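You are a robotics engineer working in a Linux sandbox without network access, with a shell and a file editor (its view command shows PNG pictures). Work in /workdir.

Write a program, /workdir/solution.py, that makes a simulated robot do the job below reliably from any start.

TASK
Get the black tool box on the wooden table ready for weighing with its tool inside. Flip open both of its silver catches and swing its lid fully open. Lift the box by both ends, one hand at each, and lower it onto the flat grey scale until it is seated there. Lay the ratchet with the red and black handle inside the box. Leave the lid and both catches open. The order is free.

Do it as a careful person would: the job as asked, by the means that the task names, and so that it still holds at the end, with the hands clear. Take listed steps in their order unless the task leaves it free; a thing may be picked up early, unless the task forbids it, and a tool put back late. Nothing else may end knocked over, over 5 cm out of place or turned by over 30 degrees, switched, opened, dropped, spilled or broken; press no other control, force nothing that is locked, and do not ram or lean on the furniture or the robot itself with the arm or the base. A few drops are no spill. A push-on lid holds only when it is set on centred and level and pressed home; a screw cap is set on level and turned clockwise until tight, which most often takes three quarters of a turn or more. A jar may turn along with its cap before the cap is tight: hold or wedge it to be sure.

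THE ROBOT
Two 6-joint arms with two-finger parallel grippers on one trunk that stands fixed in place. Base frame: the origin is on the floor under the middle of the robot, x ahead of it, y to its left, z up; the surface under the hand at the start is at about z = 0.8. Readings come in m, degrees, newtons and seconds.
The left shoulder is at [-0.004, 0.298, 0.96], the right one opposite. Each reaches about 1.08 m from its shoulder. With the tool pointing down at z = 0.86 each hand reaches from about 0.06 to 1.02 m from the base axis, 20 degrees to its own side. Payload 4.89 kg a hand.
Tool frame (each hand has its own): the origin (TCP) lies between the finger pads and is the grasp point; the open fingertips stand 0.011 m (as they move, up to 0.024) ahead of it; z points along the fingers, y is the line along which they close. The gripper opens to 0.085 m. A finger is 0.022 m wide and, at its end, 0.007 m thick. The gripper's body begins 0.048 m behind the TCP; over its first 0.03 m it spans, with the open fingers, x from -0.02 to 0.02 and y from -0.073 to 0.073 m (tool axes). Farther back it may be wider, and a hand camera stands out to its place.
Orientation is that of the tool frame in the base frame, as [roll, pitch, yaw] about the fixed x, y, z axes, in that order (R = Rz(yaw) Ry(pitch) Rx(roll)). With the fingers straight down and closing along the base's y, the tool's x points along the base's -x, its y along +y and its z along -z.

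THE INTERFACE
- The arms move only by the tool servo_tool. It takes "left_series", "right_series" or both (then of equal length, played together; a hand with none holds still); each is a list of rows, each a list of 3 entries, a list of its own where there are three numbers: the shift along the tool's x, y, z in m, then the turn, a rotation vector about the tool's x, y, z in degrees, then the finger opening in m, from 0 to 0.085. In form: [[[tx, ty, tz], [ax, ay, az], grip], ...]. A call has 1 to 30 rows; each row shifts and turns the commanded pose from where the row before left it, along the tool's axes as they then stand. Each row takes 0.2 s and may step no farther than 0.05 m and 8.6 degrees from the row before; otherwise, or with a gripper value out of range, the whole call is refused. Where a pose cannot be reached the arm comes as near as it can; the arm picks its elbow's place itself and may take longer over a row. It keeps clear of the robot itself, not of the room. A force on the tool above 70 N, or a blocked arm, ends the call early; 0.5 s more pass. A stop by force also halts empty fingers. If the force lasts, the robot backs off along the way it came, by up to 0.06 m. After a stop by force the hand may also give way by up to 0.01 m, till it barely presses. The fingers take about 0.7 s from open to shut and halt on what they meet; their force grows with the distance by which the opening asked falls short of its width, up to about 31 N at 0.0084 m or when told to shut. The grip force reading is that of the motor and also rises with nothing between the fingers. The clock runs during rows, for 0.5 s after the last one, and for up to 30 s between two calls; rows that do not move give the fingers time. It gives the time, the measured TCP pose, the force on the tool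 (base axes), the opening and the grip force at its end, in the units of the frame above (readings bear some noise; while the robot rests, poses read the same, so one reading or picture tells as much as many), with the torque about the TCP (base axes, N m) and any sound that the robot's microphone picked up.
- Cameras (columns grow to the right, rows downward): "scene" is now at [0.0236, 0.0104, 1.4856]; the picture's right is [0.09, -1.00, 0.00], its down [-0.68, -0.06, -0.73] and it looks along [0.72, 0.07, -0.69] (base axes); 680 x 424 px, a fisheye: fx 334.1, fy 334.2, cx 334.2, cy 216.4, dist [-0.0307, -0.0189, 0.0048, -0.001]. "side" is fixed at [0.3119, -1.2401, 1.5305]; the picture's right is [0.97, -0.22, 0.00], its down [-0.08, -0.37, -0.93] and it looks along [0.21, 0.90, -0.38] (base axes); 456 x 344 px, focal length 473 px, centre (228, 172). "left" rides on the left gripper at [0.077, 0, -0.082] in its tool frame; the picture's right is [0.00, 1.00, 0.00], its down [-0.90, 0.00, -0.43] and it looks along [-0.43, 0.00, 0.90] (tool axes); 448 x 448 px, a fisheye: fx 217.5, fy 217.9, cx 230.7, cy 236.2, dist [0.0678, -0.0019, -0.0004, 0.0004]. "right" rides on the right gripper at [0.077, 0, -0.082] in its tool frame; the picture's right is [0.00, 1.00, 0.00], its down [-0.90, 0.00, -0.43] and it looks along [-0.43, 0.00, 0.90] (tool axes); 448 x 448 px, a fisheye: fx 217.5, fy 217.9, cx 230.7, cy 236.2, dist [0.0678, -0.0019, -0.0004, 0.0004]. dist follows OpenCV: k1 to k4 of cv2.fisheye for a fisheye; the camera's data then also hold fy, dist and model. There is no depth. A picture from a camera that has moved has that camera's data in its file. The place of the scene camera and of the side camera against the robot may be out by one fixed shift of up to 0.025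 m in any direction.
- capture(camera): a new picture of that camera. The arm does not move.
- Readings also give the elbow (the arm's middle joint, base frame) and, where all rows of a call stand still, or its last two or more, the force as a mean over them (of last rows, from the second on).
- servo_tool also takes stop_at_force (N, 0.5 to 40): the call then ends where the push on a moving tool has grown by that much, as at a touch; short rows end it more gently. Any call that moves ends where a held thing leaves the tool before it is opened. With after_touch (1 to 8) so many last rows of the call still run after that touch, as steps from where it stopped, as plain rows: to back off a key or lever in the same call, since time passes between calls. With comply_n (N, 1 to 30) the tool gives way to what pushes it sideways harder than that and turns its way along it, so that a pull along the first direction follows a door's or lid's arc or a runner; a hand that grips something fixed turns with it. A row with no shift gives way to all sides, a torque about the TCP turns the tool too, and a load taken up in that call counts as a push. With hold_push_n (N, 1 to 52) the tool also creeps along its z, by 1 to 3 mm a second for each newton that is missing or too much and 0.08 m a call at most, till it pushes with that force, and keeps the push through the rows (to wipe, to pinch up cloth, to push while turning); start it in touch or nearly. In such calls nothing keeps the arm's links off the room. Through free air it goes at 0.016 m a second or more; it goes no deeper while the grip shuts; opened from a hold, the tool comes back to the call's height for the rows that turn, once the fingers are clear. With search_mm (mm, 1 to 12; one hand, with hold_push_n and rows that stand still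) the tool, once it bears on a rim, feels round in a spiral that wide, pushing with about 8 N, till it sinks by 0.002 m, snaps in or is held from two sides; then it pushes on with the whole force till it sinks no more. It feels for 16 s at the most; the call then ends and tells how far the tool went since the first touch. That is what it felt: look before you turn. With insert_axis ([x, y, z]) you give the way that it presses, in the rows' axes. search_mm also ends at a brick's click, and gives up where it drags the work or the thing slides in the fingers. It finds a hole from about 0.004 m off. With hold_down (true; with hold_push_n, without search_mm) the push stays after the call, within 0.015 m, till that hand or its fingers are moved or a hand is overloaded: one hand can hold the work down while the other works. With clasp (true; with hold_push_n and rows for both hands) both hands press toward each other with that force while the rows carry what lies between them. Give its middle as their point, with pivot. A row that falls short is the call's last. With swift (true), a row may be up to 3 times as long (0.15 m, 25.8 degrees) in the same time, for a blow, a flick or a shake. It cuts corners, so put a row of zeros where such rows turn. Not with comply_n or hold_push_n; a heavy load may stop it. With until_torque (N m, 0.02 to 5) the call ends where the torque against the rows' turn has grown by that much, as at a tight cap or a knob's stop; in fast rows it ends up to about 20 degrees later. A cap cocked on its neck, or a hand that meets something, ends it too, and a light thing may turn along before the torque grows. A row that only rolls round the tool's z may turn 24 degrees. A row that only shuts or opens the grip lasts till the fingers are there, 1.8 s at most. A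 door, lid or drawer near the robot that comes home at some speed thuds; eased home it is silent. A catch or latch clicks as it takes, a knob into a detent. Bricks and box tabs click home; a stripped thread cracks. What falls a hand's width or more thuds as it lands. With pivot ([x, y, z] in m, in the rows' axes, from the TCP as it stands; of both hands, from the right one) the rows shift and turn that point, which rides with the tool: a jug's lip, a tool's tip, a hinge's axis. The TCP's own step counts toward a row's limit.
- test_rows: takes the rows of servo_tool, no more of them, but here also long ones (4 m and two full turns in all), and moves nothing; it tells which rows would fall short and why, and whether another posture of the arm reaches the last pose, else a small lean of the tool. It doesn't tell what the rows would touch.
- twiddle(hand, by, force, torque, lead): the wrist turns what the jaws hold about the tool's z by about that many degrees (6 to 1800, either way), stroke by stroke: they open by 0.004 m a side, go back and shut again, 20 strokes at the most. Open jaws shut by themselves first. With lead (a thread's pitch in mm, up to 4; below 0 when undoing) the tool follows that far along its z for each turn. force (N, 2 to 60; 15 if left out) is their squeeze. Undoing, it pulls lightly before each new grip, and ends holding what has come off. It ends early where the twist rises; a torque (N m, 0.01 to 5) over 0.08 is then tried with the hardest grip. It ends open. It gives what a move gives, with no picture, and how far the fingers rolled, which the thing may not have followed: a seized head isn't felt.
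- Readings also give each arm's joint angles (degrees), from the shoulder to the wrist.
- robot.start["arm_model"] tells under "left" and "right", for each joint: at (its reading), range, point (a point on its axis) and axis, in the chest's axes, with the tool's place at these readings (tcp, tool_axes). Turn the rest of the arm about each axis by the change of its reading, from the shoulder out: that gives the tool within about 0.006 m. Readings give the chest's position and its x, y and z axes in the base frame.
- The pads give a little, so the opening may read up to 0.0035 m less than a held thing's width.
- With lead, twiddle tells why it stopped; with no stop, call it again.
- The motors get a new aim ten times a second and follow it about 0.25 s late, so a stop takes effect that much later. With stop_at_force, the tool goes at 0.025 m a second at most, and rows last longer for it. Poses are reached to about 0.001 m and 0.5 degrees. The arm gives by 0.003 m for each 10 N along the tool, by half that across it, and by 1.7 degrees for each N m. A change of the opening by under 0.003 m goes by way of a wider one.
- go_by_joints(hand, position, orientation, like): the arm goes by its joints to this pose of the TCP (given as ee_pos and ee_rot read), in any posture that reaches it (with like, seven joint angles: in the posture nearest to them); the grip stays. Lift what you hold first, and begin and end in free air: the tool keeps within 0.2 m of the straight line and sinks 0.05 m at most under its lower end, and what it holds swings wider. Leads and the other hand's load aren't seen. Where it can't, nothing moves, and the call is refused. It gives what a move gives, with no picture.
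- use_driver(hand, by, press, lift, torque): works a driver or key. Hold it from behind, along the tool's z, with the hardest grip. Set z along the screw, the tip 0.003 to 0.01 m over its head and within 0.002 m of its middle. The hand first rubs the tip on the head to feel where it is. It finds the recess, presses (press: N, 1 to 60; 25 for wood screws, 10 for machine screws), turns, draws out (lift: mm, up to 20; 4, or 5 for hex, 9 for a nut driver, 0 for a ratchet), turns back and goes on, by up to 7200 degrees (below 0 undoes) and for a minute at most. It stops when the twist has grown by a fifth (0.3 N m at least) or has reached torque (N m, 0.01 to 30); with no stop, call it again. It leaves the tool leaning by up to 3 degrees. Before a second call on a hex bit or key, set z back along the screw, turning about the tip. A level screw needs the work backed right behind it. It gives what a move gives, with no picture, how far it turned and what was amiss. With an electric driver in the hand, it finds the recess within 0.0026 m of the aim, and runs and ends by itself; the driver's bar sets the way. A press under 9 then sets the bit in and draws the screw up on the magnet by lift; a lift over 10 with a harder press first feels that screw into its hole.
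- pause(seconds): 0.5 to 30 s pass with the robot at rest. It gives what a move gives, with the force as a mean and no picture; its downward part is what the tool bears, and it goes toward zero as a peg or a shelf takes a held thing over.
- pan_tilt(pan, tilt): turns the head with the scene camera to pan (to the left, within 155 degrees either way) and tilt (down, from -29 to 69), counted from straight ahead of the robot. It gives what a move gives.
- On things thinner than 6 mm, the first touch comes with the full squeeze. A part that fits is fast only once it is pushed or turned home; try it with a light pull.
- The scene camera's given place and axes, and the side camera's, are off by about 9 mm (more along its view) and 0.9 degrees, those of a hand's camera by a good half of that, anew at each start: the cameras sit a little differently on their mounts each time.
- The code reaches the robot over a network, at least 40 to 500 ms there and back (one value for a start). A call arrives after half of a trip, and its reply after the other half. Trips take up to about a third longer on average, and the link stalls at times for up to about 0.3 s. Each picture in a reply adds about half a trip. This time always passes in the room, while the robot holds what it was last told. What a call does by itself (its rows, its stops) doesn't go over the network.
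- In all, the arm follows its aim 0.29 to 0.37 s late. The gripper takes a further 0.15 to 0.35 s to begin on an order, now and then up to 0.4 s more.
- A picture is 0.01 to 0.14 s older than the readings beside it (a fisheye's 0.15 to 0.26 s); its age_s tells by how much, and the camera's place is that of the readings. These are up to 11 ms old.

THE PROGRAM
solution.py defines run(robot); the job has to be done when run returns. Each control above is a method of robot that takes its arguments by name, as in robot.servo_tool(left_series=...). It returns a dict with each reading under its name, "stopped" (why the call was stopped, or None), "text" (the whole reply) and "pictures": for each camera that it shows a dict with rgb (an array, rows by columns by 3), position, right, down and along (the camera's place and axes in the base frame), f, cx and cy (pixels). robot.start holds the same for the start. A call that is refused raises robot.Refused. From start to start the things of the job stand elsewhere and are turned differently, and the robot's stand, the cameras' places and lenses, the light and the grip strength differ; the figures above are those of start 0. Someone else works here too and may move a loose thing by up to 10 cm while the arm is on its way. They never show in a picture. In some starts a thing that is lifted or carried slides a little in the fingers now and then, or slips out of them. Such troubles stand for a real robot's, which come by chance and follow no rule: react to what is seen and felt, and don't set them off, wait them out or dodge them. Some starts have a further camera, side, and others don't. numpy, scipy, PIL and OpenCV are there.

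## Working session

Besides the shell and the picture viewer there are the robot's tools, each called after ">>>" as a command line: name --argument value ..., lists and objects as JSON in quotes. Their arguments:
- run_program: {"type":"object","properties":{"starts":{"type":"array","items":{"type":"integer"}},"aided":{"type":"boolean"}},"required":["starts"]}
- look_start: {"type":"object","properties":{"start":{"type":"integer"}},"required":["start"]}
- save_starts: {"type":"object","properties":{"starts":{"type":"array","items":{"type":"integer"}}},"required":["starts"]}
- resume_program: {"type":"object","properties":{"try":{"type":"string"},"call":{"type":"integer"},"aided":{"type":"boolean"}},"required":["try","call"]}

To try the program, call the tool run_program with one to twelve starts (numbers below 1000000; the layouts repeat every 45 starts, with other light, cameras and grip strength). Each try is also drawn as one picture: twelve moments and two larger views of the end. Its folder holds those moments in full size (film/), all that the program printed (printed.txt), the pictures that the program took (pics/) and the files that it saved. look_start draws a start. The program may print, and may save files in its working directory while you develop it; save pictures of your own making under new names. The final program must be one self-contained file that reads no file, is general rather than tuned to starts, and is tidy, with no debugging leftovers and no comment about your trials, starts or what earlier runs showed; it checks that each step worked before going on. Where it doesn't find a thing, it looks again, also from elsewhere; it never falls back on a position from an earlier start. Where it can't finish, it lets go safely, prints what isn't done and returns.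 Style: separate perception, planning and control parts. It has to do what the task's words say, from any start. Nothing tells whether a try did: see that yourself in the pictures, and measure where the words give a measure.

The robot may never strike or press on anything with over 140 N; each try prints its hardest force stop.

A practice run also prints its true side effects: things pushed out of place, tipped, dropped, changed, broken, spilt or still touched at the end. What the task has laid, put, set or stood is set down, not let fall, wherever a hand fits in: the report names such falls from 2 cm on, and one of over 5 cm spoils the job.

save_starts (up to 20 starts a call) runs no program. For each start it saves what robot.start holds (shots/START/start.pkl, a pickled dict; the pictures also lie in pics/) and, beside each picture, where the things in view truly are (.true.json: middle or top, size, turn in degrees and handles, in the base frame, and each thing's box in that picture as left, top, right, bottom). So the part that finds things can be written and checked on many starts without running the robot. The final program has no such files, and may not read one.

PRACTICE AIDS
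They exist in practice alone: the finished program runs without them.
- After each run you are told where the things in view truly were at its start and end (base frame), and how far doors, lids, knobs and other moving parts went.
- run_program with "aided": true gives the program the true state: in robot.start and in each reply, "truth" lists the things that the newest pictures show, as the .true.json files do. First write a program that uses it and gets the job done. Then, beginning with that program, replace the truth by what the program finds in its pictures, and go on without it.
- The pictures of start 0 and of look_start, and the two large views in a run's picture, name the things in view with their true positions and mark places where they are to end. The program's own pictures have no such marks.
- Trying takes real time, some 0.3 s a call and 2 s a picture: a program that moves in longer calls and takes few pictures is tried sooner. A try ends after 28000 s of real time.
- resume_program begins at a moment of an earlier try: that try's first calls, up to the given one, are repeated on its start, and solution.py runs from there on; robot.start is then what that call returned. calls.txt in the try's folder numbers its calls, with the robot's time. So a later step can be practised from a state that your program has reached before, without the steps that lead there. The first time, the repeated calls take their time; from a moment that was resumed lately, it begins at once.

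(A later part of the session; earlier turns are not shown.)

```bash
cd /workdir; cat src/p0_common.py
```

```text
"""Open a tool box, lay a ratchet in it and set it on a scale with both hands.

The file has five parts: shapes and geometry, perception, planning, control
and the job itself. Poses are 4 x 4 matrices in the base frame, lengths are
metres and angles are degrees unless a name or a comment says otherwise.
"""
import functools
import itertools
from dataclasses import dataclass, replace

import cv2
import numpy as np
from scipy.spatial.transform import Rotation

# =============================================================================
# Shapes and geometry
# =============================================================================

HANDS = ("left", "right")
X, Y, Z = np.eye(3)

TABLE_Z = 0.8
TABLE_HALF = (0.65, 0.45)       # the fence runs along the table's +y edge
FENCE_GAP = 0.133               # from that edge to the fence's panels
POST_GAP = 0.110                # and to its posts
POSTS = (-0.45, 0.38)           # where these stand along the edge

# Box frame: origin under the middle of its floor, catches toward -x.
BOX_HALF = (0.1, 0.2)
BOX_RIM = 0.12
BOX_TOP = 0.163
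BOX_WALL = 0.004
BOX_WEIGHT = 22.0
HINGE = np.array([0.102, 0.0, 0.121])
LID_OPEN = 105.0
LID_BAR = np.array([-0.128, 0.0, 0.141])
OPEN_BALANCE = 0.043            # x of the open box's centre of mass

# Scale frame: origin on the table under its middle.
SCALE_HALF = (0.085, 0.11)
SCALE_TOP = 0.018
TARE = np.array([0.055, -0.086, SCALE_TOP])
TARE_RADIUS = 0.010

# Ratchet frame: origin on the table under its middle, head toward +x.
RATCHET_HALF = (0.1, 0.017)
RATCHET_TOP = 0.032

FULL_OPENING = 0.085
ROW_LENGTH = 0.045
ROW_TURN = 8.0


class Setback(Exception):
    """A step did not work out; the job looks again and goes on from there."""


class Stuck(Setback):
    """The lid is still held by a catch."""


def unit(v):
    v = np.asarray(v, float)
    return v / np.linalg.norm(v, axis=-1, keepdims=True)


def pose(place=(0.0, 0.0, 0.0), turn=np.eye(3)):
    """Poses from places (..., 3) and rotations (..., 3, 3)."""
    place, turn = np.asarray(place, float), np.asarray(turn, float)
    out = np.zeros(np.broadcast_shapes(place.shape[:-1], turn.shape[:-2]) + (4, 4))
    out[..., :3, :3], out[..., :3, 3], out[..., 3, 3] = turn, place, 1.0
    return out


def about(axis, angle):
    """Rotations by one or many angles about an axis."""
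    angle = np.radians(np.asarray(angle, float))
    turns = Rotation.from_rotvec(angle.reshape(-1, 1) * unit(axis)).as_matrix()
    return turns.reshape(angle.shape + (3, 3))


def aimed(z_axis, x_hint):
    """Rotations with the given z axis and their x axis nearest to the hint."""
    z_axis, x_hint = np.broadcast_arrays(unit(z_axis), np.asarray(x_hint, float))
    y_axis = unit(np.cross(z_axis, x_hint))
    return np.stack([np.cross(y_axis, z_axis), y_axis, z_axis], -1)


def flat_pose(x, y, yaw, z=TABLE_Z):
    return pose(np.stack(np.broadcast_arrays(x, y, z), -1), about(Z, yaw))


def yaw_of(frame):
    return np.degrees(np.arctan2(frame[..., 1, 0], frame[..., 0, 0]))


def wrapped(angle):
    return (angle + 180.0) % 360.0 - 180.0


def inverse(frame):
    back = np.swapaxes(frame[..., :3, :3], -1, -2)
    return pose(-(back @ frame[..., :3, 3:])[..., 0], back)


def apply(frame, points):
    """Points (..., n, 3) or one point (3,), taken out of frames (..., 4, 4)."""
    points = np.asarray(points, float)
    if points.ndim == 1:
        return frame[..., :3, :3] @ points + frame[..., :3, 3]
    return points @ np.swapaxes(frame[..., :3, :3], -1, -2) + frame[..., None, :3, 3]


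def shifted(frame, by):
    """The frame moved by a vector given in the axes of its parent."""
    return pose(frame[..., :3, 3] + by, frame[..., :3, :3])


def raised(tool, height):
    """The tool moved straight up or down to this height."""
    return shifted(tool, (height - tool[..., 2:3, 3]) * Z)


def backed(tool, by):
    """The tool drawn back along its fingers."""
    return shifted(tool, -by * tool[..., :3, 2])


def apart(a, b):
    """Distance and angle between two poses."""
    turn = Rotation.from_matrix(a[:3, :3].T @ b[:3, :3]).magnitude()
    return np.linalg.norm(a[:3, 3] - b[:3, 3]), np.degrees(turn)


def between(a, b, shares):
    """Poses on the straight way from a to b."""
    shares = np.asarray(shares, float)[:, None]
    turn = Rotation.from_matrix(a[:3, :3].T @ b[:3, :3]).as_rotvec()
    return pose(a[:3, 3] + shares * (b[:3, 3] - a[:3, 3]),
                a[:3, :3] @ Rotation.from_rotvec(shares * turn).as_matrix())


def steps_between(a, b, length, angle):
    distance, turn = apart(a, b)
    return max(1, int(np.ceil(max(distance / length, turn / angle))))


def filled(waypoints, length=0.025, angle=8.0):
    """The waypoints with poses added so that no step is longer than given."""
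    out = [waypoints[0][None]]
    for a, b in zip(waypoints, waypoints[1:]):
        count = steps_between(a, b, length, angle)
        out.append(between(a, b, np.arange(1, count + 1) / count))
    return np.concatenate(out)


def swung(angle):
    """What turns the shut lid to this angle, in the box frame."""
    turn = about(Y, angle)
    return pose(HINGE - turn @ HINGE, turn)


def lattice(xs, ys, z=0.0):
    return np.stack(np.broadcast_arrays(*np.meshgrid(xs, ys), z), -1).reshape(-1, 3)


def patch(half, count):
    """Points that cover a level rectangle."""
    return lattice(np.linspace(-half[0], half[0], count[0]), np.linspace(-half[1], half[1], count[1]))


def border(half, count):
    """Points along the sides of a level rectangle."""
    points = patch(half, count)
    return points[(np.abs(points[:, :2]) > np.asarray(half) - 1e-9).any(1)]


@dataclass
class Block:
    """A cuboid: the pose of its middle and its half sizes."""
    frame: np.ndarray
    half: np.ndarray

    @classmethod
    def spanning(cls, xs, ys, zs):
        ends = np.array([xs, ys, zs], float)
        return cls(pose(ends.mean(1)), np.abs(ends[:, 1] - ends[:, 0]) / 2)

    def placed(self, frame):
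        return Block(frame @ self.frame, self.half)

    def distance(self, points):
        """Signed distance of points from the surface."""
        over = np.abs(apply(inverse(self.frame), points)) - self.half
        x, y, z = over[..., 0], over[..., 1], over[..., 2]
        outside = np.sqrt(np.maximum(x, 0) ** 2 + np.maximum(y, 0) ** 2 + np.maximum(z, 0) ** 2)
        return outside + np.minimum(np.maximum(np.maximum(x, y), z), 0)

    def hides(self, eye, points, inset=0.002):
        """Whether the block lies between the eye and each point."""
        into = inverse(self.frame)
        start = apply(into, eye)
        way = apply(into, points) - start + 1e-9
        half = np.maximum(self.half - inset, 1e-4)
        low, high = (-half - start) / way, (half - start) / way
        enter, leave = np.minimum(low, high).max(-1), np.maximum(low, high).min(-1)
        return (enter < leave) & (enter < 1) & (leave > 0)

    def surface_points(self, spacing=0.04):
        axes = [np.linspace(-h, h, max(2, int(np.ceil(2 * h / spacing)) + 1)) for h in self.half]
        grid = np.stack(np.meshgrid(*axes), -1).reshape(-1, 3)
        return apply(self.frame, grid[(np.abs(grid) > self.half - 1e-9).any(1)])


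def slab(half, zs):
    return Block.spanning((-half[0], half[0]), (-half[1], half[1]), zs)


BODY = slab(BOX_HALF, (0.0, BOX_RIM))
LID = slab(BOX_HALF, (BOX_RIM, BOX_TOP))
SHUT_BOX = slab(BOX_HALF, (0.0, BOX_TOP))
LID_HANDLE = Block.spanning((-0.134, -0.1), (-0.05, 0.05), (0.135, 0.147))
SCALE = slab(SCALE_HALF, (0.0, SCALE_TOP))
RATCHET = slab(RATCHET_HALF, (0.0, RATCHET_TOP))


def catch_block(side, is_open):
    ys, zs = ((0.11, 0.184), (0.07, 0.113)) if is_open else ((0.108, 0.139), (0.08, 0.153))
    return Block.spanning((-0.133, -0.1), side * np.array(ys), zs)


def wall_blocks():
    """The floor and the four walls of the box's body, by name."""
    (dx, dy), zs = BOX_HALF, (0.0, BOX_RIM)
    return {
        "floor": slab(BOX_HALF, (0.0, BOX_WALL)),
        "front": Block.spanning((-dx, BOX_WALL - dx), (-dy, dy), zs),
        "back": Block.spanning((dx - BOX_WALL, dx), (-dy, dy), zs),
        "end+1": Block.spanning((-dx, dx), (dy - BOX_WALL, dy), zs),
        "end-1": Block.spanning((-dx, dx), (-dy, BOX_WALL - dy), zs),
    }


def stays_off(boxes, block, frame, room):
    """For poses of the box, whether its footprint keeps this far from a thing on the table."""
    points = apply(inverse(boxes) @ frame, patch(block.half, (9, 9)))
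    return slab(BOX_HALF, (-1.0, 1.0)).distance(points).min(-1) > room


@dataclass
class World:
    """What is known of the things: their poses and how far the job has come."""
    table: np.ndarray = None
    box: np.ndarray = None
    scale: np.ndarray = None
    ratchet: np.ndarray = None
    open_catches: frozenset = frozenset()
    lid: float = 0.0
    ratchet_inside: bool = False
    on_scale: bool = False
    bare: object = None         # tells for points whether the table is bare there

    def box_blocks(self, without=()):
        """The parts of the box by which things may bump, in the box frame."""
        parts = wall_blocks() if self.lid else {"body": BODY}
        parts["lid"] = LID.placed(swung(self.lid))
        parts["handle"] = LID_HANDLE.placed(swung(self.lid))
        for side in (1, -1):
            parts[f"catch{side:+d}"] = catch_block(side, side in self.open_catches)
        return [block for name, block in parts.items() if name not in without]

    def fence_blocks(self):
        if self.table is None:
            return []
        edge, zs = TABLE_HALF[1], (-0.8, 2.0)
        blocks = [Block.spanning((-3, 3), (edge + FENCE_GAP, 2), zs)]
        blocks += [Block.spanning((x - 0.05, x + 0.05), (edge + POST_GAP, 2), zs) for x in POSTS]
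        return [block.placed(self.table) for block in blocks]

    def loose_blocks(self, without=()):
        """The scale and the ratchet, in the base frame."""
        things = (("scale", SCALE, self.scale), ("ratchet", RATCHET, self.ratchet))
        return [block.placed(frame) for name, block, frame in things
                if frame is not None and name not in without]


def fingertip(opening):
    """How far the fingertips stand ahead of the TCP at this opening."""
    return np.sqrt(0.057 ** 2 - (opening / 2 - 0.006) ** 2) - 0.0328


def hand_spheres(opening):
    """Spheres (x, y, z, radius, room wanted) that fill a hand; its camera comes last."""
    half, tip = opening / 2, fingertip(opening)
    finger = [(x, half + 0.0035, tip - back, 0.004, 0.001)
              for x in (-0.007, 0.007) for back in (0.004, 0.019, 0.034)]
    finger += [(0.0, half + 0.012, tip - 0.038, 0.011, 0.002)]
    finger += [(x, half + 0.009, tip - 0.047, 0.008, 0.002) for x in (-0.012, 0.012)]
    finger += [(x, half + 0.023, tip - 0.054, 0.011, 0.003) for x in (-0.009, 0.009)]
    finger += [(0.0, 0.053 + 0.16 * half, -0.064 - 0.5 * half, 0.015, 0.004),
               (0.0, 0.018, -0.075, 0.023, 0.004)]
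    spheres = finger + [(x, -y, z, radius, room) for x, y, z, radius, room in finger]
    spheres += [(0.0, 0.0, z, 0.041, 0.006) for z in (-0.115, -0.15, -0.195)]
    spheres += [(0.05, 0.0, -0.11, 0.02, 0.006), (0.082, 0.0, -0.093, 0.028, 0.006)]
    return np.array(spheres)


class Arm:
    """Closed-form kinematics of one arm (elbow up, wrist unflipped) and its bulk."""

    LINK_RADII = np.array([0.06] * 3 + [0.052] * 4 + [0.062] * 3 + [0.044] * 5 + [0.045] * 6)
    LINK_ROOM = 0.01

    def __init__(self, hand, reading):
        model = reading["arm_model"][hand]
        points, axes = np.array(model["point"]), np.array(model["axis"])
        normal = unit(axes[1])

        def across(a, b):
            return np.linalg.norm(np.cross(b - a, normal))

        self.hand = hand
        self.side = 1 if hand == "left" else -1
        self.shoulder = points[0] + reading["chest position"]
        self.upper = across(points[1], points[3])
        self.fore = across(points[3], points[4])
        self.offset = abs((points[5] - points[0]) @ normal)
        self.wrist = (points[6] - points[5]) @ axes[5] * self.side
        self.tool = np.linalg.norm(model["tcp"] - points[5] - self.side * self.wrist * axes[5])
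        self.limits = np.array(model["range"])[[0, 1, 3, 4, 5, 6]]
        self.limits[4] = (20.0, 160.0)

    def _plane(self, heading):
        zero = np.zeros_like(heading)
        return (np.stack([np.cos(heading), np.sin(heading), zero], -1),
                np.stack([-np.sin(heading), np.cos(heading), zero], -1))

    def joints(self, tool):
        """Joint angles for tool poses, and the slack (m) left to reach and joint ends."""
        fingers = tool[..., :3, 2]
        centre = tool[..., :3, 3] - self.tool * fingers - self.shoulder
        radius = np.hypot(centre[..., 0], centre[..., 1])
        heading = np.arctan2(centre[..., 1], centre[..., 0])
        heading = heading + self.side * np.arcsin(np.minimum(self.offset / (radius + 1e-9), 1))
        ahead, normal = self._plane(heading)
        bend = np.arccos(np.clip(-self.side * (fingers * normal).sum(-1), -1, 1))
        pitch = np.arctan2(-(fingers * ahead).sum(-1), -fingers[..., 2])
        out = (centre * ahead).sum(-1) - self.wrist * np.cos(pitch)
        up = centre[..., 2] + self.wrist * np.sin(pitch)
        span = np.hypot(out, up)
        elbow = np.arccos(np.clip((span ** 2 - self.upper ** 2 - self.fore ** 2)
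                                  / (2 * self.upper * self.fore), -1, 1))
        lean = np.arctan2(out, up) - np.arctan2(self.fore * np.sin(elbow),
                                                self.upper + self.fore * np.cos(elbow))
        axis = np.cos(pitch)[..., None] * ahead - np.sin(pitch)[..., None] * Z
        roll = np.arctan2(-self.side * (axis * tool[..., :3, 1]).sum(-1),
                          -(axis * tool[..., :3, 0]).sum(-1))
        angles = np.degrees(np.stack(
            [-self.side * heading, lean, elbow, lean + elbow - pitch, bend, roll], -1))
        to_ends = np.minimum(angles - self.limits[:, 0], self.limits[:, 1] - angles).min(-1)
        slack = np.minimum(self.upper + self.fore - 0.008 - span, 0.003 * (to_ends - 5))
        return angles, np.minimum(slack, radius - self.offset - 0.04)

    def _skeleton(self, angles):
        q = np.radians(angles)
        ahead, normal = self._plane(-self.side * q[..., 0])
        q = q[..., None]
        lean, reach = q[..., 1, :], q[..., 1, :] + q[..., 2, :]
        pitch = reach - q[..., 3, :]
        elbow = self.shoulder + self.upper * (np.sin(lean) * ahead + np.cos(lean) * Z)
        wrist = elbow + self.fore * (np.sin(reach) * ahead + np.cos(reach) * Z)
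        axis = np.cos(pitch) * ahead - np.sin(pitch) * Z
        inward = -self.side * normal
        fingers = (-np.sin(q[..., 4, :]) * (np.sin(pitch) * ahead + np.cos(pitch) * Z)
                   + np.cos(q[..., 4, :]) * inward)
        return elbow, wrist, inward, axis, fingers

    def tool_pose(self, angles):
        _, wrist, inward, axis, fingers = self._skeleton(angles)
        roll = np.radians(angles[..., 5:6])
        x_axis = -np.cos(roll) * axis + self.side * np.sin(roll) * np.cross(fingers, axis)
        place = wrist + self.offset * inward + self.wrist * axis + self.tool * fingers
        return pose(place, aimed(fingers, x_axis))

    def spheres(self, tool, opening, angles=None):
        """Centres (..., n, 3), radii and wanted room of spheres that fill the arm."""
        if angles is None:
            angles = self.joints(tool)[0]
        elbow, wrist, inward, axis, fingers = self._skeleton(angles)
        root = self.shoulder + 0 * elbow
        corner = wrist + self.offset * inward
        links = [root - 0.1 * Z, root, root + 0.15 * inward]
        links += [root + 0.138 * inward + s * (elbow - root) for s in (0.2, 0.4, 0.6, 0.8)]
        links += [elbow + s * inward for s in (0.15, 0.08, 0.01)]
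        links += [elbow + 0.007 * inward + s * (wrist - elbow) for s in (0.2, 0.38, 0.55, 0.7, 0.85)]
        links += [wrist - 0.018 * inward, wrist + 0.055 * inward, corner - 0.015 * axis,
                  corner + 0.05 * axis, corner + self.wrist * axis - 0.02 * fingers,
                  corner + self.wrist * axis + 0.02 * fingers]
        hand = hand_spheres(opening)
        centres = np.concatenate([np.stack(links, -2), apply(tool, hand[:, :3])], -2)
        room = np.concatenate([np.full(len(links), self.LINK_ROOM), hand[:, 4]])
        return centres, np.concatenate([self.LINK_RADII, hand[:, 3]]), room


def tool_of(reading, hand):
    turn = Rotation.from_euler("xyz", reading[hand + "_ee_rot"], degrees=True)
    return pose(reading[hand + "_ee_pos"], turn.as_matrix())
```

```bash
cd /workdir; cat src/p2_planning.py | head -420
```

```text
# =============================================================================
# Planning
# =============================================================================

HEAD = [Block.spanning((-0.14, 0.0), (-0.04, 0.04), (0.8, 1.5)),
        Block.spanning((-0.12, 0.09), (-0.11, 0.11), (1.41, 1.6))]
DOWN = aimed(-Z, -X)
HOVER = 0.205                   # height of the fingertips over the table between steps
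CARRY_HEIGHT = 0.047            # of the box's floor over the table
CATCH_PIVOT = np.array([0.0, 0.12, 0.091])
CATCH_STOP = 0.088              # height of the open catch's thumb tab
BAR_OPENING = 0.03
WALL_OPENING = 0.045
RATCHET_OPENING = 0.048
RATCHET_GRIP = 0.035            # x of the place where the ratchet balances
RATCHET_SHARE = 0.094           # of the weight of box and ratchet together
CLASP_GAP = 0.012
CAMERA_PLACE = np.array([0.077, 0.0, -0.082])
CAMERA_AIM = unit([-0.22, 0.0, 0.97])  # toward the part of the picture that the fingers leave free
JOINT_WEIGHTS = np.array([2.0, 2.0, 1.5, 1.0, 1.0, 0.7])


@dataclass
class Ways:
    """Many ways to do one thing: tool poses (way, step, 4, 4), and what speaks against each."""
    tools: np.ndarray
    costs: np.ndarray
    opening: float


@dataclass
class Choice:
    """One hand's way, in the frame of the thing that it works on."""
    cost: float = np.inf
    hand: str = None
    tools: np.ndarray = None
    goal: np.ndarray = None


@dataclass
class Carry:
    """Each hand's hovering and holding pose on the box, and the box's way."""
    cost: float = np.inf
    holds: dict = None
    route: np.ndarray = None


def cheapest(options, default):
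    return min(options, key=lambda option: option.cost, default=default)


def combinations(*values):
    return np.array(list(itertools.product(*values)), float).T


def leaning(lean, sway, roll):
    """Fingers down, rolled, swayed toward +y and then leant toward +x."""
    return about(Y, -lean) @ about(X, sway) @ about(Z, roll) @ DOWN


def held_at(point, turn, on_tool):
    """Tool poses that bring a point of the tool to the given points."""
    return pose(point - turn @ np.asarray(on_tool, float), turn)


def catch_ways(side):
    """Shut fingers push the thumb tab outward round its pivot, then down onto its stop."""
    lean, sway, roll = combinations((-10, 0, 12, 25, 40), np.arange(-45, 46, 15), (0, 180))
    turn, tip = leaning(lean, sway, roll), (0.0, 0.0, fingertip(0.0))

    def extent(way):
        return np.abs(way @ turn[:, :, :2].transpose(1, 0, 2).reshape(3, -1)).reshape(-1, 2) @ (0.011, 0.007)

    depth = -0.1205 - extent(X) + 0.035 * np.tan(np.radians(np.minimum(lean, 0)))
    steps = []
    for angle in (0, 20, 40, 60):
        swing = about(X, -side * angle)
        touch = CATCH_PIVOT * (1, side, 1) + swing @ (0.0, side * 0.011, 0.046)
        inner = -side * swing[:, 1]
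        steps.append(held_at(touch + extent(inner)[:, None] * inner + depth[:, None] * X, turn, tip))
    start = shifted(steps[0], -side * (0.016 + 0.015 * np.sin(np.radians(np.maximum(-side * sway, 0))))[:, None] * Y)
    pressed = shifted(steps[-1], (0.0, side * 0.002, -0.017))
    hover = shifted(start, (HOVER - 0.137) * Z)
    tools = np.stack([hover, start, *steps, pressed, shifted(pressed, (-0.005, 0.0, HOVER - CATCH_STOP))], 1)
    return Ways(tools, (np.where(lean < 0, 4, 1) * lean / 45) ** 2 + (sway / 50) ** 2, 0.0)


def lid_ways(release):
    """The fingers pinch the lid's bar, which rolls between them up to the angle of release.

    Gives the ways and the lid's angle at each of their steps.
    """
    first, last, sway, roll = combinations((5, 20, 35, 50, 65), np.arange(-45, 76, 15),
                                           np.arange(-45, 46, 15), (90, 270))
    angles = np.linspace(0, release, 15)
    lean = first[:, None] + (last - first)[:, None] * angles / release
    arc = held_at(apply(swung(angles), LID_BAR), leaning(lean, sway[:, None], roll[:, None]), (0.0, 0.0, 0.007))
    before, after = backed(arc[:, :1], 0.04), backed(arc[:, -1:], 0.04)
    tools = np.concatenate([raised(before, HOVER + 0.022), before, arc, after, shifted(after, 0.04 * Z)], 1)
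    costs = ((first - 35) / 60) ** 2 + ((first - last - 30) / 120) ** 2 + (sway / 50) ** 2
    return Ways(tools, costs + (LID_OPEN - release) / 12, BAR_OPENING), np.r_[0, 0, angles, LID_OPEN, LID_OPEN]


def pinch_ways(end, balance):
    """One finger inside an end wall and one outside, at the box's point of balance."""
    lean, sway, roll = combinations(np.arange(-20, 61, 10), (0, 10, -10, 20, -20), (0, 180))
    hold = held_at((balance, end * (BOX_HALF[1] - BOX_WALL / 2), 0.099), leaning(lean, sway, roll), (0.0, 0.0, 0.005))
    hold = shifted(hold, np.abs(sway)[:, None] / 20 * 0.006 * Z)
    return Ways(np.stack([raised(hold, HOVER + 0.022), hold], 1), (lean / 60) ** 2 + (sway / 12) ** 2, WALL_OPENING)


def clasp_ways(heading):
    """Both open fingertips lean against the face that looks toward this heading."""
    into, along = combinations((10, 18, 28, 45), np.arange(-60, 61, 15))
    facing = about(Z, heading)
    turn = facing @ about(X, along) @ about(Y, into) @ aimed(-Z, X)
    touch = facing[:, 0] * (np.abs(facing[:2, 0]) @ BOX_HALF)
    height = np.interp(into, (10, 28), (0.11, 0.085))[:, None] * Z
    hold = held_at(touch + CLASP_GAP * facing[:, 0] + height, turn, (-0.011, 0.0, fingertip(FULL_OPENING)))
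    hover = raised(shifted(hold, 0.015 * facing[:, 0]), HOVER + 0.05)
    return Ways(np.stack([hover, hold], 1), ((into - 24) / 28) ** 2 + (along / 60) ** 2, FULL_OPENING)


def ratchet_ways():
    """The fingers close on the shaft, their tips just clear of what it lies on."""
    lean, roll = combinations((0, 15, -15, 30, -30), (0, 180))
    height = 0.004 + 0.008 * np.abs(np.sin(np.radians(lean)))
    hold = held_at(RATCHET_GRIP * X + height[:, None] * Z, leaning(lean, 0 * lean, roll), (0.0, 0.0, fingertip(0.012)))
    hold = shifted(hold, 0.008 * np.tan(np.radians(lean))[:, None] * X)
    return Ways(np.stack([raised(hold, HOVER + 0.022), hold], 1), (lean / 25) ** 2, RATCHET_OPENING)


def ratchet_beds():
    """Places for the ratchet on the box's floor, and what speaks against each."""
    x, y, yaw = combinations((0.0, 0.015), (-0.06, -0.03, 0.0, 0.03, 0.06), np.arange(0, 360, 15))
    beds = flat_pose(x, y, yaw, BOX_WALL) @ pose(-RATCHET_GRIP * X)
    corners = apply(beds, patch(RATCHET_HALF, (2, 2)))
    fits = (np.abs(corners[..., :2]) < np.subtract(BOX_HALF, 0.02)).all((1, 2))
    return beds[fits], (0.3 * np.cos(np.radians(yaw)) ** 2 + (y / 0.15) ** 2)[fits]


def ratchet_spheres(hold):
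    """Spheres round the ratchet, in the frame of the tool that holds it."""
    centres = apply(inverse(hold), np.linspace(-0.086, 0.086, 7)[:, None] * X + 0.016 * Z)
    return np.column_stack([centres, np.full(7, 0.016), np.full(7, 0.004)])


def seats(world):
    """Poses of the box on the scale, and what speaks against each."""
    yaws = np.arange(0, 360, 7.5)
    centred = world.scale @ flat_pose(0.0, 0.0, yaws, SCALE_TOP)
    button = apply(inverse(centred), apply(world.scale, TARE))[:, 0]
    aside = -np.sign(button) * (BOX_HALF[0] + TARE_RADIUS + 0.003 - np.abs(button))
    spared = (aside > -0.026) & (aside < 0.018)
    off_centre = centred @ pose(aside[:, None] * X)
    frames = np.concatenate([off_centre[spared], centred @ pose(-0.006 * X)])
    return frames, np.concatenate([0.3 * (aside[spared] / 0.025) ** 2, np.full(len(yaws), 1.2)])


def route(start, goal):
    """The box's way: up, across while it turns, and down."""
    ends = [raised(frame, TABLE_Z + CARRY_HEIGHT) for frame in (start, goal)]
    return np.concatenate([start[None], filled(ends, 0.08, 15.0), goal[None]])


def holds_for(world, by_ends):
    """Pairs of ways to hold the box, left hand first, and what speaks against each pair."""
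    if world.lid:
        pairs = [([pinch_ways(end, balance_of(world)) for end in (1, -1)], 1.0)]
    else:
        pairs = [([clasp_ways(heading), clasp_ways(heading + 180)], cost)
                 for heading, cost in ((90, 1.6), (0, 6.0))[:2 - by_ends]]
    return [(ways[::order], cost) for ways, cost in pairs for order in (1, -1)]


def thinned(tools):
    """Just so many of a dense run of poses that each step fits one row."""
    kept = [tools[0]]
    for previous, tool in itertools.pairwise(tools):
        if steps_between(kept[-1], tool, ROW_LENGTH, ROW_TURN) > 1:
            kept.append(previous)
    return np.array(kept + [tools[-1]])


def gap_between(one, other):
    """The least gap between two sets of spheres, each given as centres and radii."""
    (centres, radii), (others, other_radii) = one[:2], other[:2]
    squares = ((centres ** 2).sum(-1)[..., :, None] + (others ** 2).sum(-1)[..., None, :]
               - 2 * centres @ np.swapaxes(others, -1, -2))
    return (np.sqrt(np.maximum(squares, 0)) - radii[:, None] - other_radii).min((-1, -2))


def strain(ease):
    """What speaks against a pose: nothing at an ease of 1, and everything below 0."""
    return np.where(ease < 0, np.inf, 1.5 * (1 - np.clip(ease, 0, 1)) ** 2)


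@dataclass
class Room:
    """What an arm has to keep clear of. Riding blocks are given in frames of their own."""
    blocks: list
    riding: list = ()
    frames: np.ndarray = None
    other_arm: tuple = None
    floor: float = TABLE_Z
    load: np.ndarray = None


class Planner:
    """Chooses how each step is done, by reach and by clearance."""

    def __init__(self, arms):
        self.arms = arms
        self.parks = {hand: pose((0.3, 0.27 * arm.side, 1.26), DOWN) for hand, arm in arms.items()}
        self.parked = {hand: arm.spheres(self.parks[hand], FULL_OPENING) for hand, arm in arms.items()}
        self.catch_ways = {side: catch_ways(side) for side in (1, -1)}
        self.lid_ways = [lid_ways(release) for release in (LID_OPEN - 1.5, 95.0, 86.0)]
        self.ratchet_ways, self.beds = ratchet_ways(), ratchet_beds()

    @staticmethod
    def other(hand):
        return HANDS[hand == "left"]

    @staticmethod
    def surroundings(world, without=()):
        box = [] if "box" in without or world.box is None else [block.placed(world.box) for block in world.box_blocks(without)]
        return HEAD + world.fence_blocks() + world.loose_blocks(without) + box

    def reach_ease(self, hand, tools):
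        return self.arms[hand].joints(tools)[1] / 0.02

    def ease(self, hand, tools, opening, room, angles=None, extra=0.0):
        """For each pose: 1 or more where it is comfortable, 0 where it is just possible."""
        centres, radii, wanted = self.arms[hand].spheres(tools, opening, angles)
        links = len(Arm.LINK_RADII)
        if room.load is not None:
            centres = np.concatenate([centres, apply(tools, room.load[:, :3])], -2)
            radii, wanted = np.append(radii, room.load[:, 3]), np.append(wanted, room.load[:, 4])
        moving = centres[..., 3:, :]
        gaps = np.full(moving.shape[:-1], np.inf)
        for block in room.blocks:
            gaps = np.minimum(gaps, block.distance(moving))
        local = apply(inverse(room.frames), moving) if room.riding else None
        for block in room.riding:
            gaps = np.minimum(gaps, block.distance(local))
        floors = np.where(np.arange(3, len(radii)) < links, TABLE_Z, room.floor)
        gaps = np.minimum(gaps - np.asarray(extra)[..., None], moving[..., 2] - floors)
        ease = ((gaps - radii[3:] - wanted[3:]) / (2 * wanted[3:])).min(-1)
        arms = gap_between((centres[..., links - 3:, :], radii[links - 3:]), (centres[..., :7, :], radii[:7]))
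        if room.other_arm is not None:
            arms = np.minimum(arms, gap_between((centres, radii), room.other_arm))
        return np.minimum(ease, (arms - 0.025) / 0.04)

    def ranked(self, hand, tools, costs, opening, room, count=1):
        """The best few (cost, index) among ways given in the base frame."""
        bounds = costs + strain(self.reach_ease(hand, tools).min(1))
        order = np.argsort(bounds)[:np.isfinite(bounds).sum()]
        found = []
        for start in range(0, len(order), 12):
            some = order[start:start + 12]
            if len(found) >= count and found[count - 1][0] <= bounds[some[0]]:
                break
            totals = bounds[some] + strain(self.ease(hand, tools[some], opening, room).min(1))
            found = sorted(found + [pair for pair in zip(totals, some) if np.isfinite(pair[0])])
        return found[:count]

    def choose(self, ways, frame, room, hands=HANDS):
        return cheapest([Choice(cost, hand, ways.tools[index]) for hand in hands
                         for cost, index in self.ranked(hand, frame @ ways.tools, ways.costs, ways.opening,
                                                        replace(room, other_arm=self.parked[self.other(hand)]))],
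                        Choice())

    def catch(self, world, side):
        return self.choose(self.catch_ways[side], world.box, Room(self.surroundings(world, [f"catch{side:+d}"])))

    def lid(self, world):
        blocks, best = self.surroundings(world, ["lid", "handle"]), Choice()
        for ways, angles in self.lid_ways:
            if ways.costs.min() < best.cost:
                best = cheapest([best, self.choose(ways, world.box, Room(blocks, [LID], world.box @ swung(angles)))], None)
        return best

    def opening_cost(self, world):
        catches = sum(self.catch(world, side).cost for side in {1, -1} - world.open_catches)
        return catches + (self.lid(replace(world, open_catches=frozenset((1, -1)))).cost if np.isfinite(catches) else 0)

    def lay(self, world, hand, hold):
        """Where in the box this hand can lay the ratchet that it holds so."""
        beds, costs = self.beds
        down = beds @ hold
        tools = np.stack([shifted(down, (BOX_RIM + 0.035) * Z), down, raised(down, HOVER + 0.022)], 1)
        room = Room(self.surroundings(world, ["ratchet", "floor"]), other_arm=self.parked[self.other(hand)])
        return cheapest([Choice(cost, hand, tools[index], beds[index])
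                         for cost, index in self.ranked(hand, world.box @ tools, costs, 0.03, room)], Choice())

    def ratchet(self, world):
        """How to take the ratchet so that the same hold also lays it in the box."""
        ways, best = self.ratchet_ways, Choice()
        for hand in HANDS:
            room = Room(self.surroundings(world, ["ratchet", "floor"]), other_arm=self.parked[self.other(hand)])
            for cost, index in self.ranked(hand, world.ratchet @ ways.tools, ways.costs, ways.opening, room, 10):
                if cost < best.cost:
                    laying = self.lay(world, hand, ways.tools[index, 1])
                    best = cheapest([best, Choice(cost + laying.cost, hand, ways.tools[index], laying.goal)], None)
        return best

    def lookout(self, world, hand, target, earlier=()):
        """A pose from which the hand's camera looks down on the target, turned unlike earlier ones."""
        heading, tilt, roll, distance = combinations(np.arange(0, 360, 30), (5, 20, 35, 50), np.arange(0, 360, 30), (0.34, 0.42))
        turn = about(Z, heading) @ leaning(tilt, 0 * tilt, roll - heading)
        tools = pose(target - (turn @ CAMERA_PLACE) - distance[:, None] * (turn @ CAMERA_AIM), turn)
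        costs = (tilt / 35) ** 2 + distance + (self.arms[hand].joints(tools)[0][:, 5] / 250) ** 2
        for tool in earlier:
            costs += 1.5 * (1 + turn[:, :, 0] @ tool[:3, 0])
        costs[tools[:, 2, 3] < TABLE_Z + HOVER + 0.04] = np.inf
        blocks = [Block(block.frame, block.half + 0.015) for block in self.surroundings(world)]
        found = self.ranked(hand, tools[:, None], costs, FULL_OPENING, Room(blocks, other_arm=self.parked[self.other(hand)]))
        return tools[found[0][1]] if found else None

    def travel(self, hand, start, goal, opening, room):
        """Tool poses through free air, joint by joint and by way of up to two more poses."""
        arm = self.arms[hand]
        lifted = [shifted(end, rise * Z + pull * unit((arm.shoulder - end[:3, 3]) * (1, 1, 0)))
                  for end in (start, goal) for rise, pull in ((0.07, 0), (0.16, 0), (0.07, 0.1), (0.16, 0.2))]
        high = pose(lattice((0.3, 0.45, 0.6), arm.side * np.array((-0.05, 0.12, 0.29)), 1.28), DOWN)
        nodes, slack = arm.joints(np.concatenate([[start, goal], lifted, high]))
        nodes[-len(high):, 5] = nodes[:2, 5].mean()
        nodes = np.concatenate([nodes[:2], nodes[2:][slack[2:] > 0]])
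        centres, radii, wanted = arm.spheres(np.stack([start, goal]), opening)
        lowest = (centres[..., 2] - radii - 3 * wanted)[:, len(Arm.LINK_RADII):].min()
        room = replace(room, floor=min(room.floor, lowest - 0.02))
        least = min(0.0, self.ease(hand, np.stack([start, goal]), opening, room).min() - 0.2)

        def leg(first, second):
            count = int(np.abs(nodes[second] - nodes[first]).max() / 2.5) + 2
            return np.linspace(nodes[first], nodes[second], count)

        @functools.cache
        def is_free(first, second, width):
            tools = arm.tool_pose(leg(first, second))
            from_ends = np.linalg.norm(tools[:, None, :3, 3] - [start[:3, 3], goal[:3, 3]], axis=-1).min(1)
            extra = np.clip(0.3 * (from_ends - 0.02), 0, width)
            return self.ease(hand, tools, opening, room, leg(first, second), extra).min() >= least

        chains = [(0, *vias, 1) for count in range(3) for vias in itertools.permutations(range(2, len(nodes)), count)]
        chains.sort(key=lambda chain: np.linalg.norm(np.diff(nodes[list(chain)], axis=0) * JOINT_WEIGHTS, axis=1).sum())
        for width, chain in itertools.product((0.035, 0.012, 0.0), chains):
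            if all(is_free(*pair, width) for pair in itertools.pairwise(chain)):
                return thinned(arm.tool_pose(np.concatenate([leg(*pair) for pair in itertools.pairwise(chain)])))
        return None

    def box_is_clear(self, world, frames):
        """For poses of the box, whether it stays off the fence and the robot's trunk."""
        parts = [BODY, LID.placed(swung(world.lid)), catch_block(1, True), catch_block(-1, True)]
        points = apply(frames, np.concatenate([part.surface_points(0.1) for part in parts]))
        clear = points[..., 0].min(-1) > 0.08
        for block in HEAD + world.fence_blocks():
            clear &= block.distance(points).min(-1) > 0.015
        for arm in self.arms.values():
            clear &= np.linalg.norm((points - arm.shoulder)[..., :2], axis=-1).min(-1) > 0.1
        return clear

    def carry(self, world, goal):
        """How both hands take the box to the goal: pinching its end walls, or clasping it while it is shut."""
        way = route(world.box, goal)
        if not self.box_is_clear(world, way[1:]).all():
            return Carry()
        frames, steps = np.concatenate([way[:1], way, way[-1:]]), [0] + [1] * len(way) + [0]
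        room = Room(self.surroundings(world, ["box", "ratchet"]), world.box_blocks(), frames)
        best = Carry()
        for pair, base in holds_for(world, by_ends=goal[2, 3] > TABLE_Z):
            if base >= best.cost:
                continue
            tools = [frames @ ways.tools[:, steps] for ways in pair]
            ranks = [self.ranked(hand, own, ways.costs, ways.opening, room, 6)
                     for hand, own, ways in zip(HANDS, tools, pair)]
            for picks in itertools.product(*ranks):
                cost = base + picks[0][0] + picks[1][0]
                if cost < best.cost:
                    bulk = [self.arms[hand].spheres(own[index], ways.opening)
                            for hand, own, ways, (_, index) in zip(HANDS, tools, pair, picks)]
                    holds = {hand: ways.tools[index] for hand, ways, (_, index) in zip(HANDS, pair, picks)}
                    best = cheapest([best, Carry(cost + strain((gap_between(*bulk).min() - 0.02) / 0.04), holds, way)], None)
        return best


@dataclass
class Step:
    kind: str                   # "open", "ratchet" or "carry"
    goal: np.ndarray = None     # of a carry onto the scale: in the scale's frame
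    onto_scale: bool = False


class Strategy:
    """Finds an order of steps, with stops for the box where it is out of reach as it stands.

    A state is a pose of the box and a phase: shut, open, or open with the
    ratchet in it. The cheapest path is found with hopeful costs; its steps are
    then planned in full, and the search is repeated till a path holds up.
    """

    def __init__(self, planner, world, with_stops):
        self.planner, self.world = planner, world
        seat_frames, seat_costs = seats(world)
        stops = self._stops() if with_stops else np.zeros((0, 4, 4))
        self.frames = np.concatenate([world.box[None], seat_frames, stops])
        self.seated = np.zeros(len(self.frames), bool)
        self.seated[:len(seat_frames) + 1] = [world.on_scale] + [True] * len(seat_frames)
        self.seat_costs = np.concatenate([[0.0], seat_costs, np.zeros(len(stops))])
        self.phase = 2 if world.ratchet_inside else 1 if world.lid else 0
        off_ratchet = np.where(stays_off(self.frames, RATCHET, world.ratchet, 0.02), 0.0, np.inf)
        off_ratchet[0] = 0.0
        pinches = self._carry_costs(self._world_at(0, 2))
        clasps = self._carry_costs(self._world_at(0, 0)) if self.phase == 0 else pinches
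        self.carries = [clasps + off_ratchet + 2.5 * self.seated, pinches + off_ratchet, pinches]
        self.advances = [self._opening_costs(), self._laying_costs()]
        self.checked = set()
```

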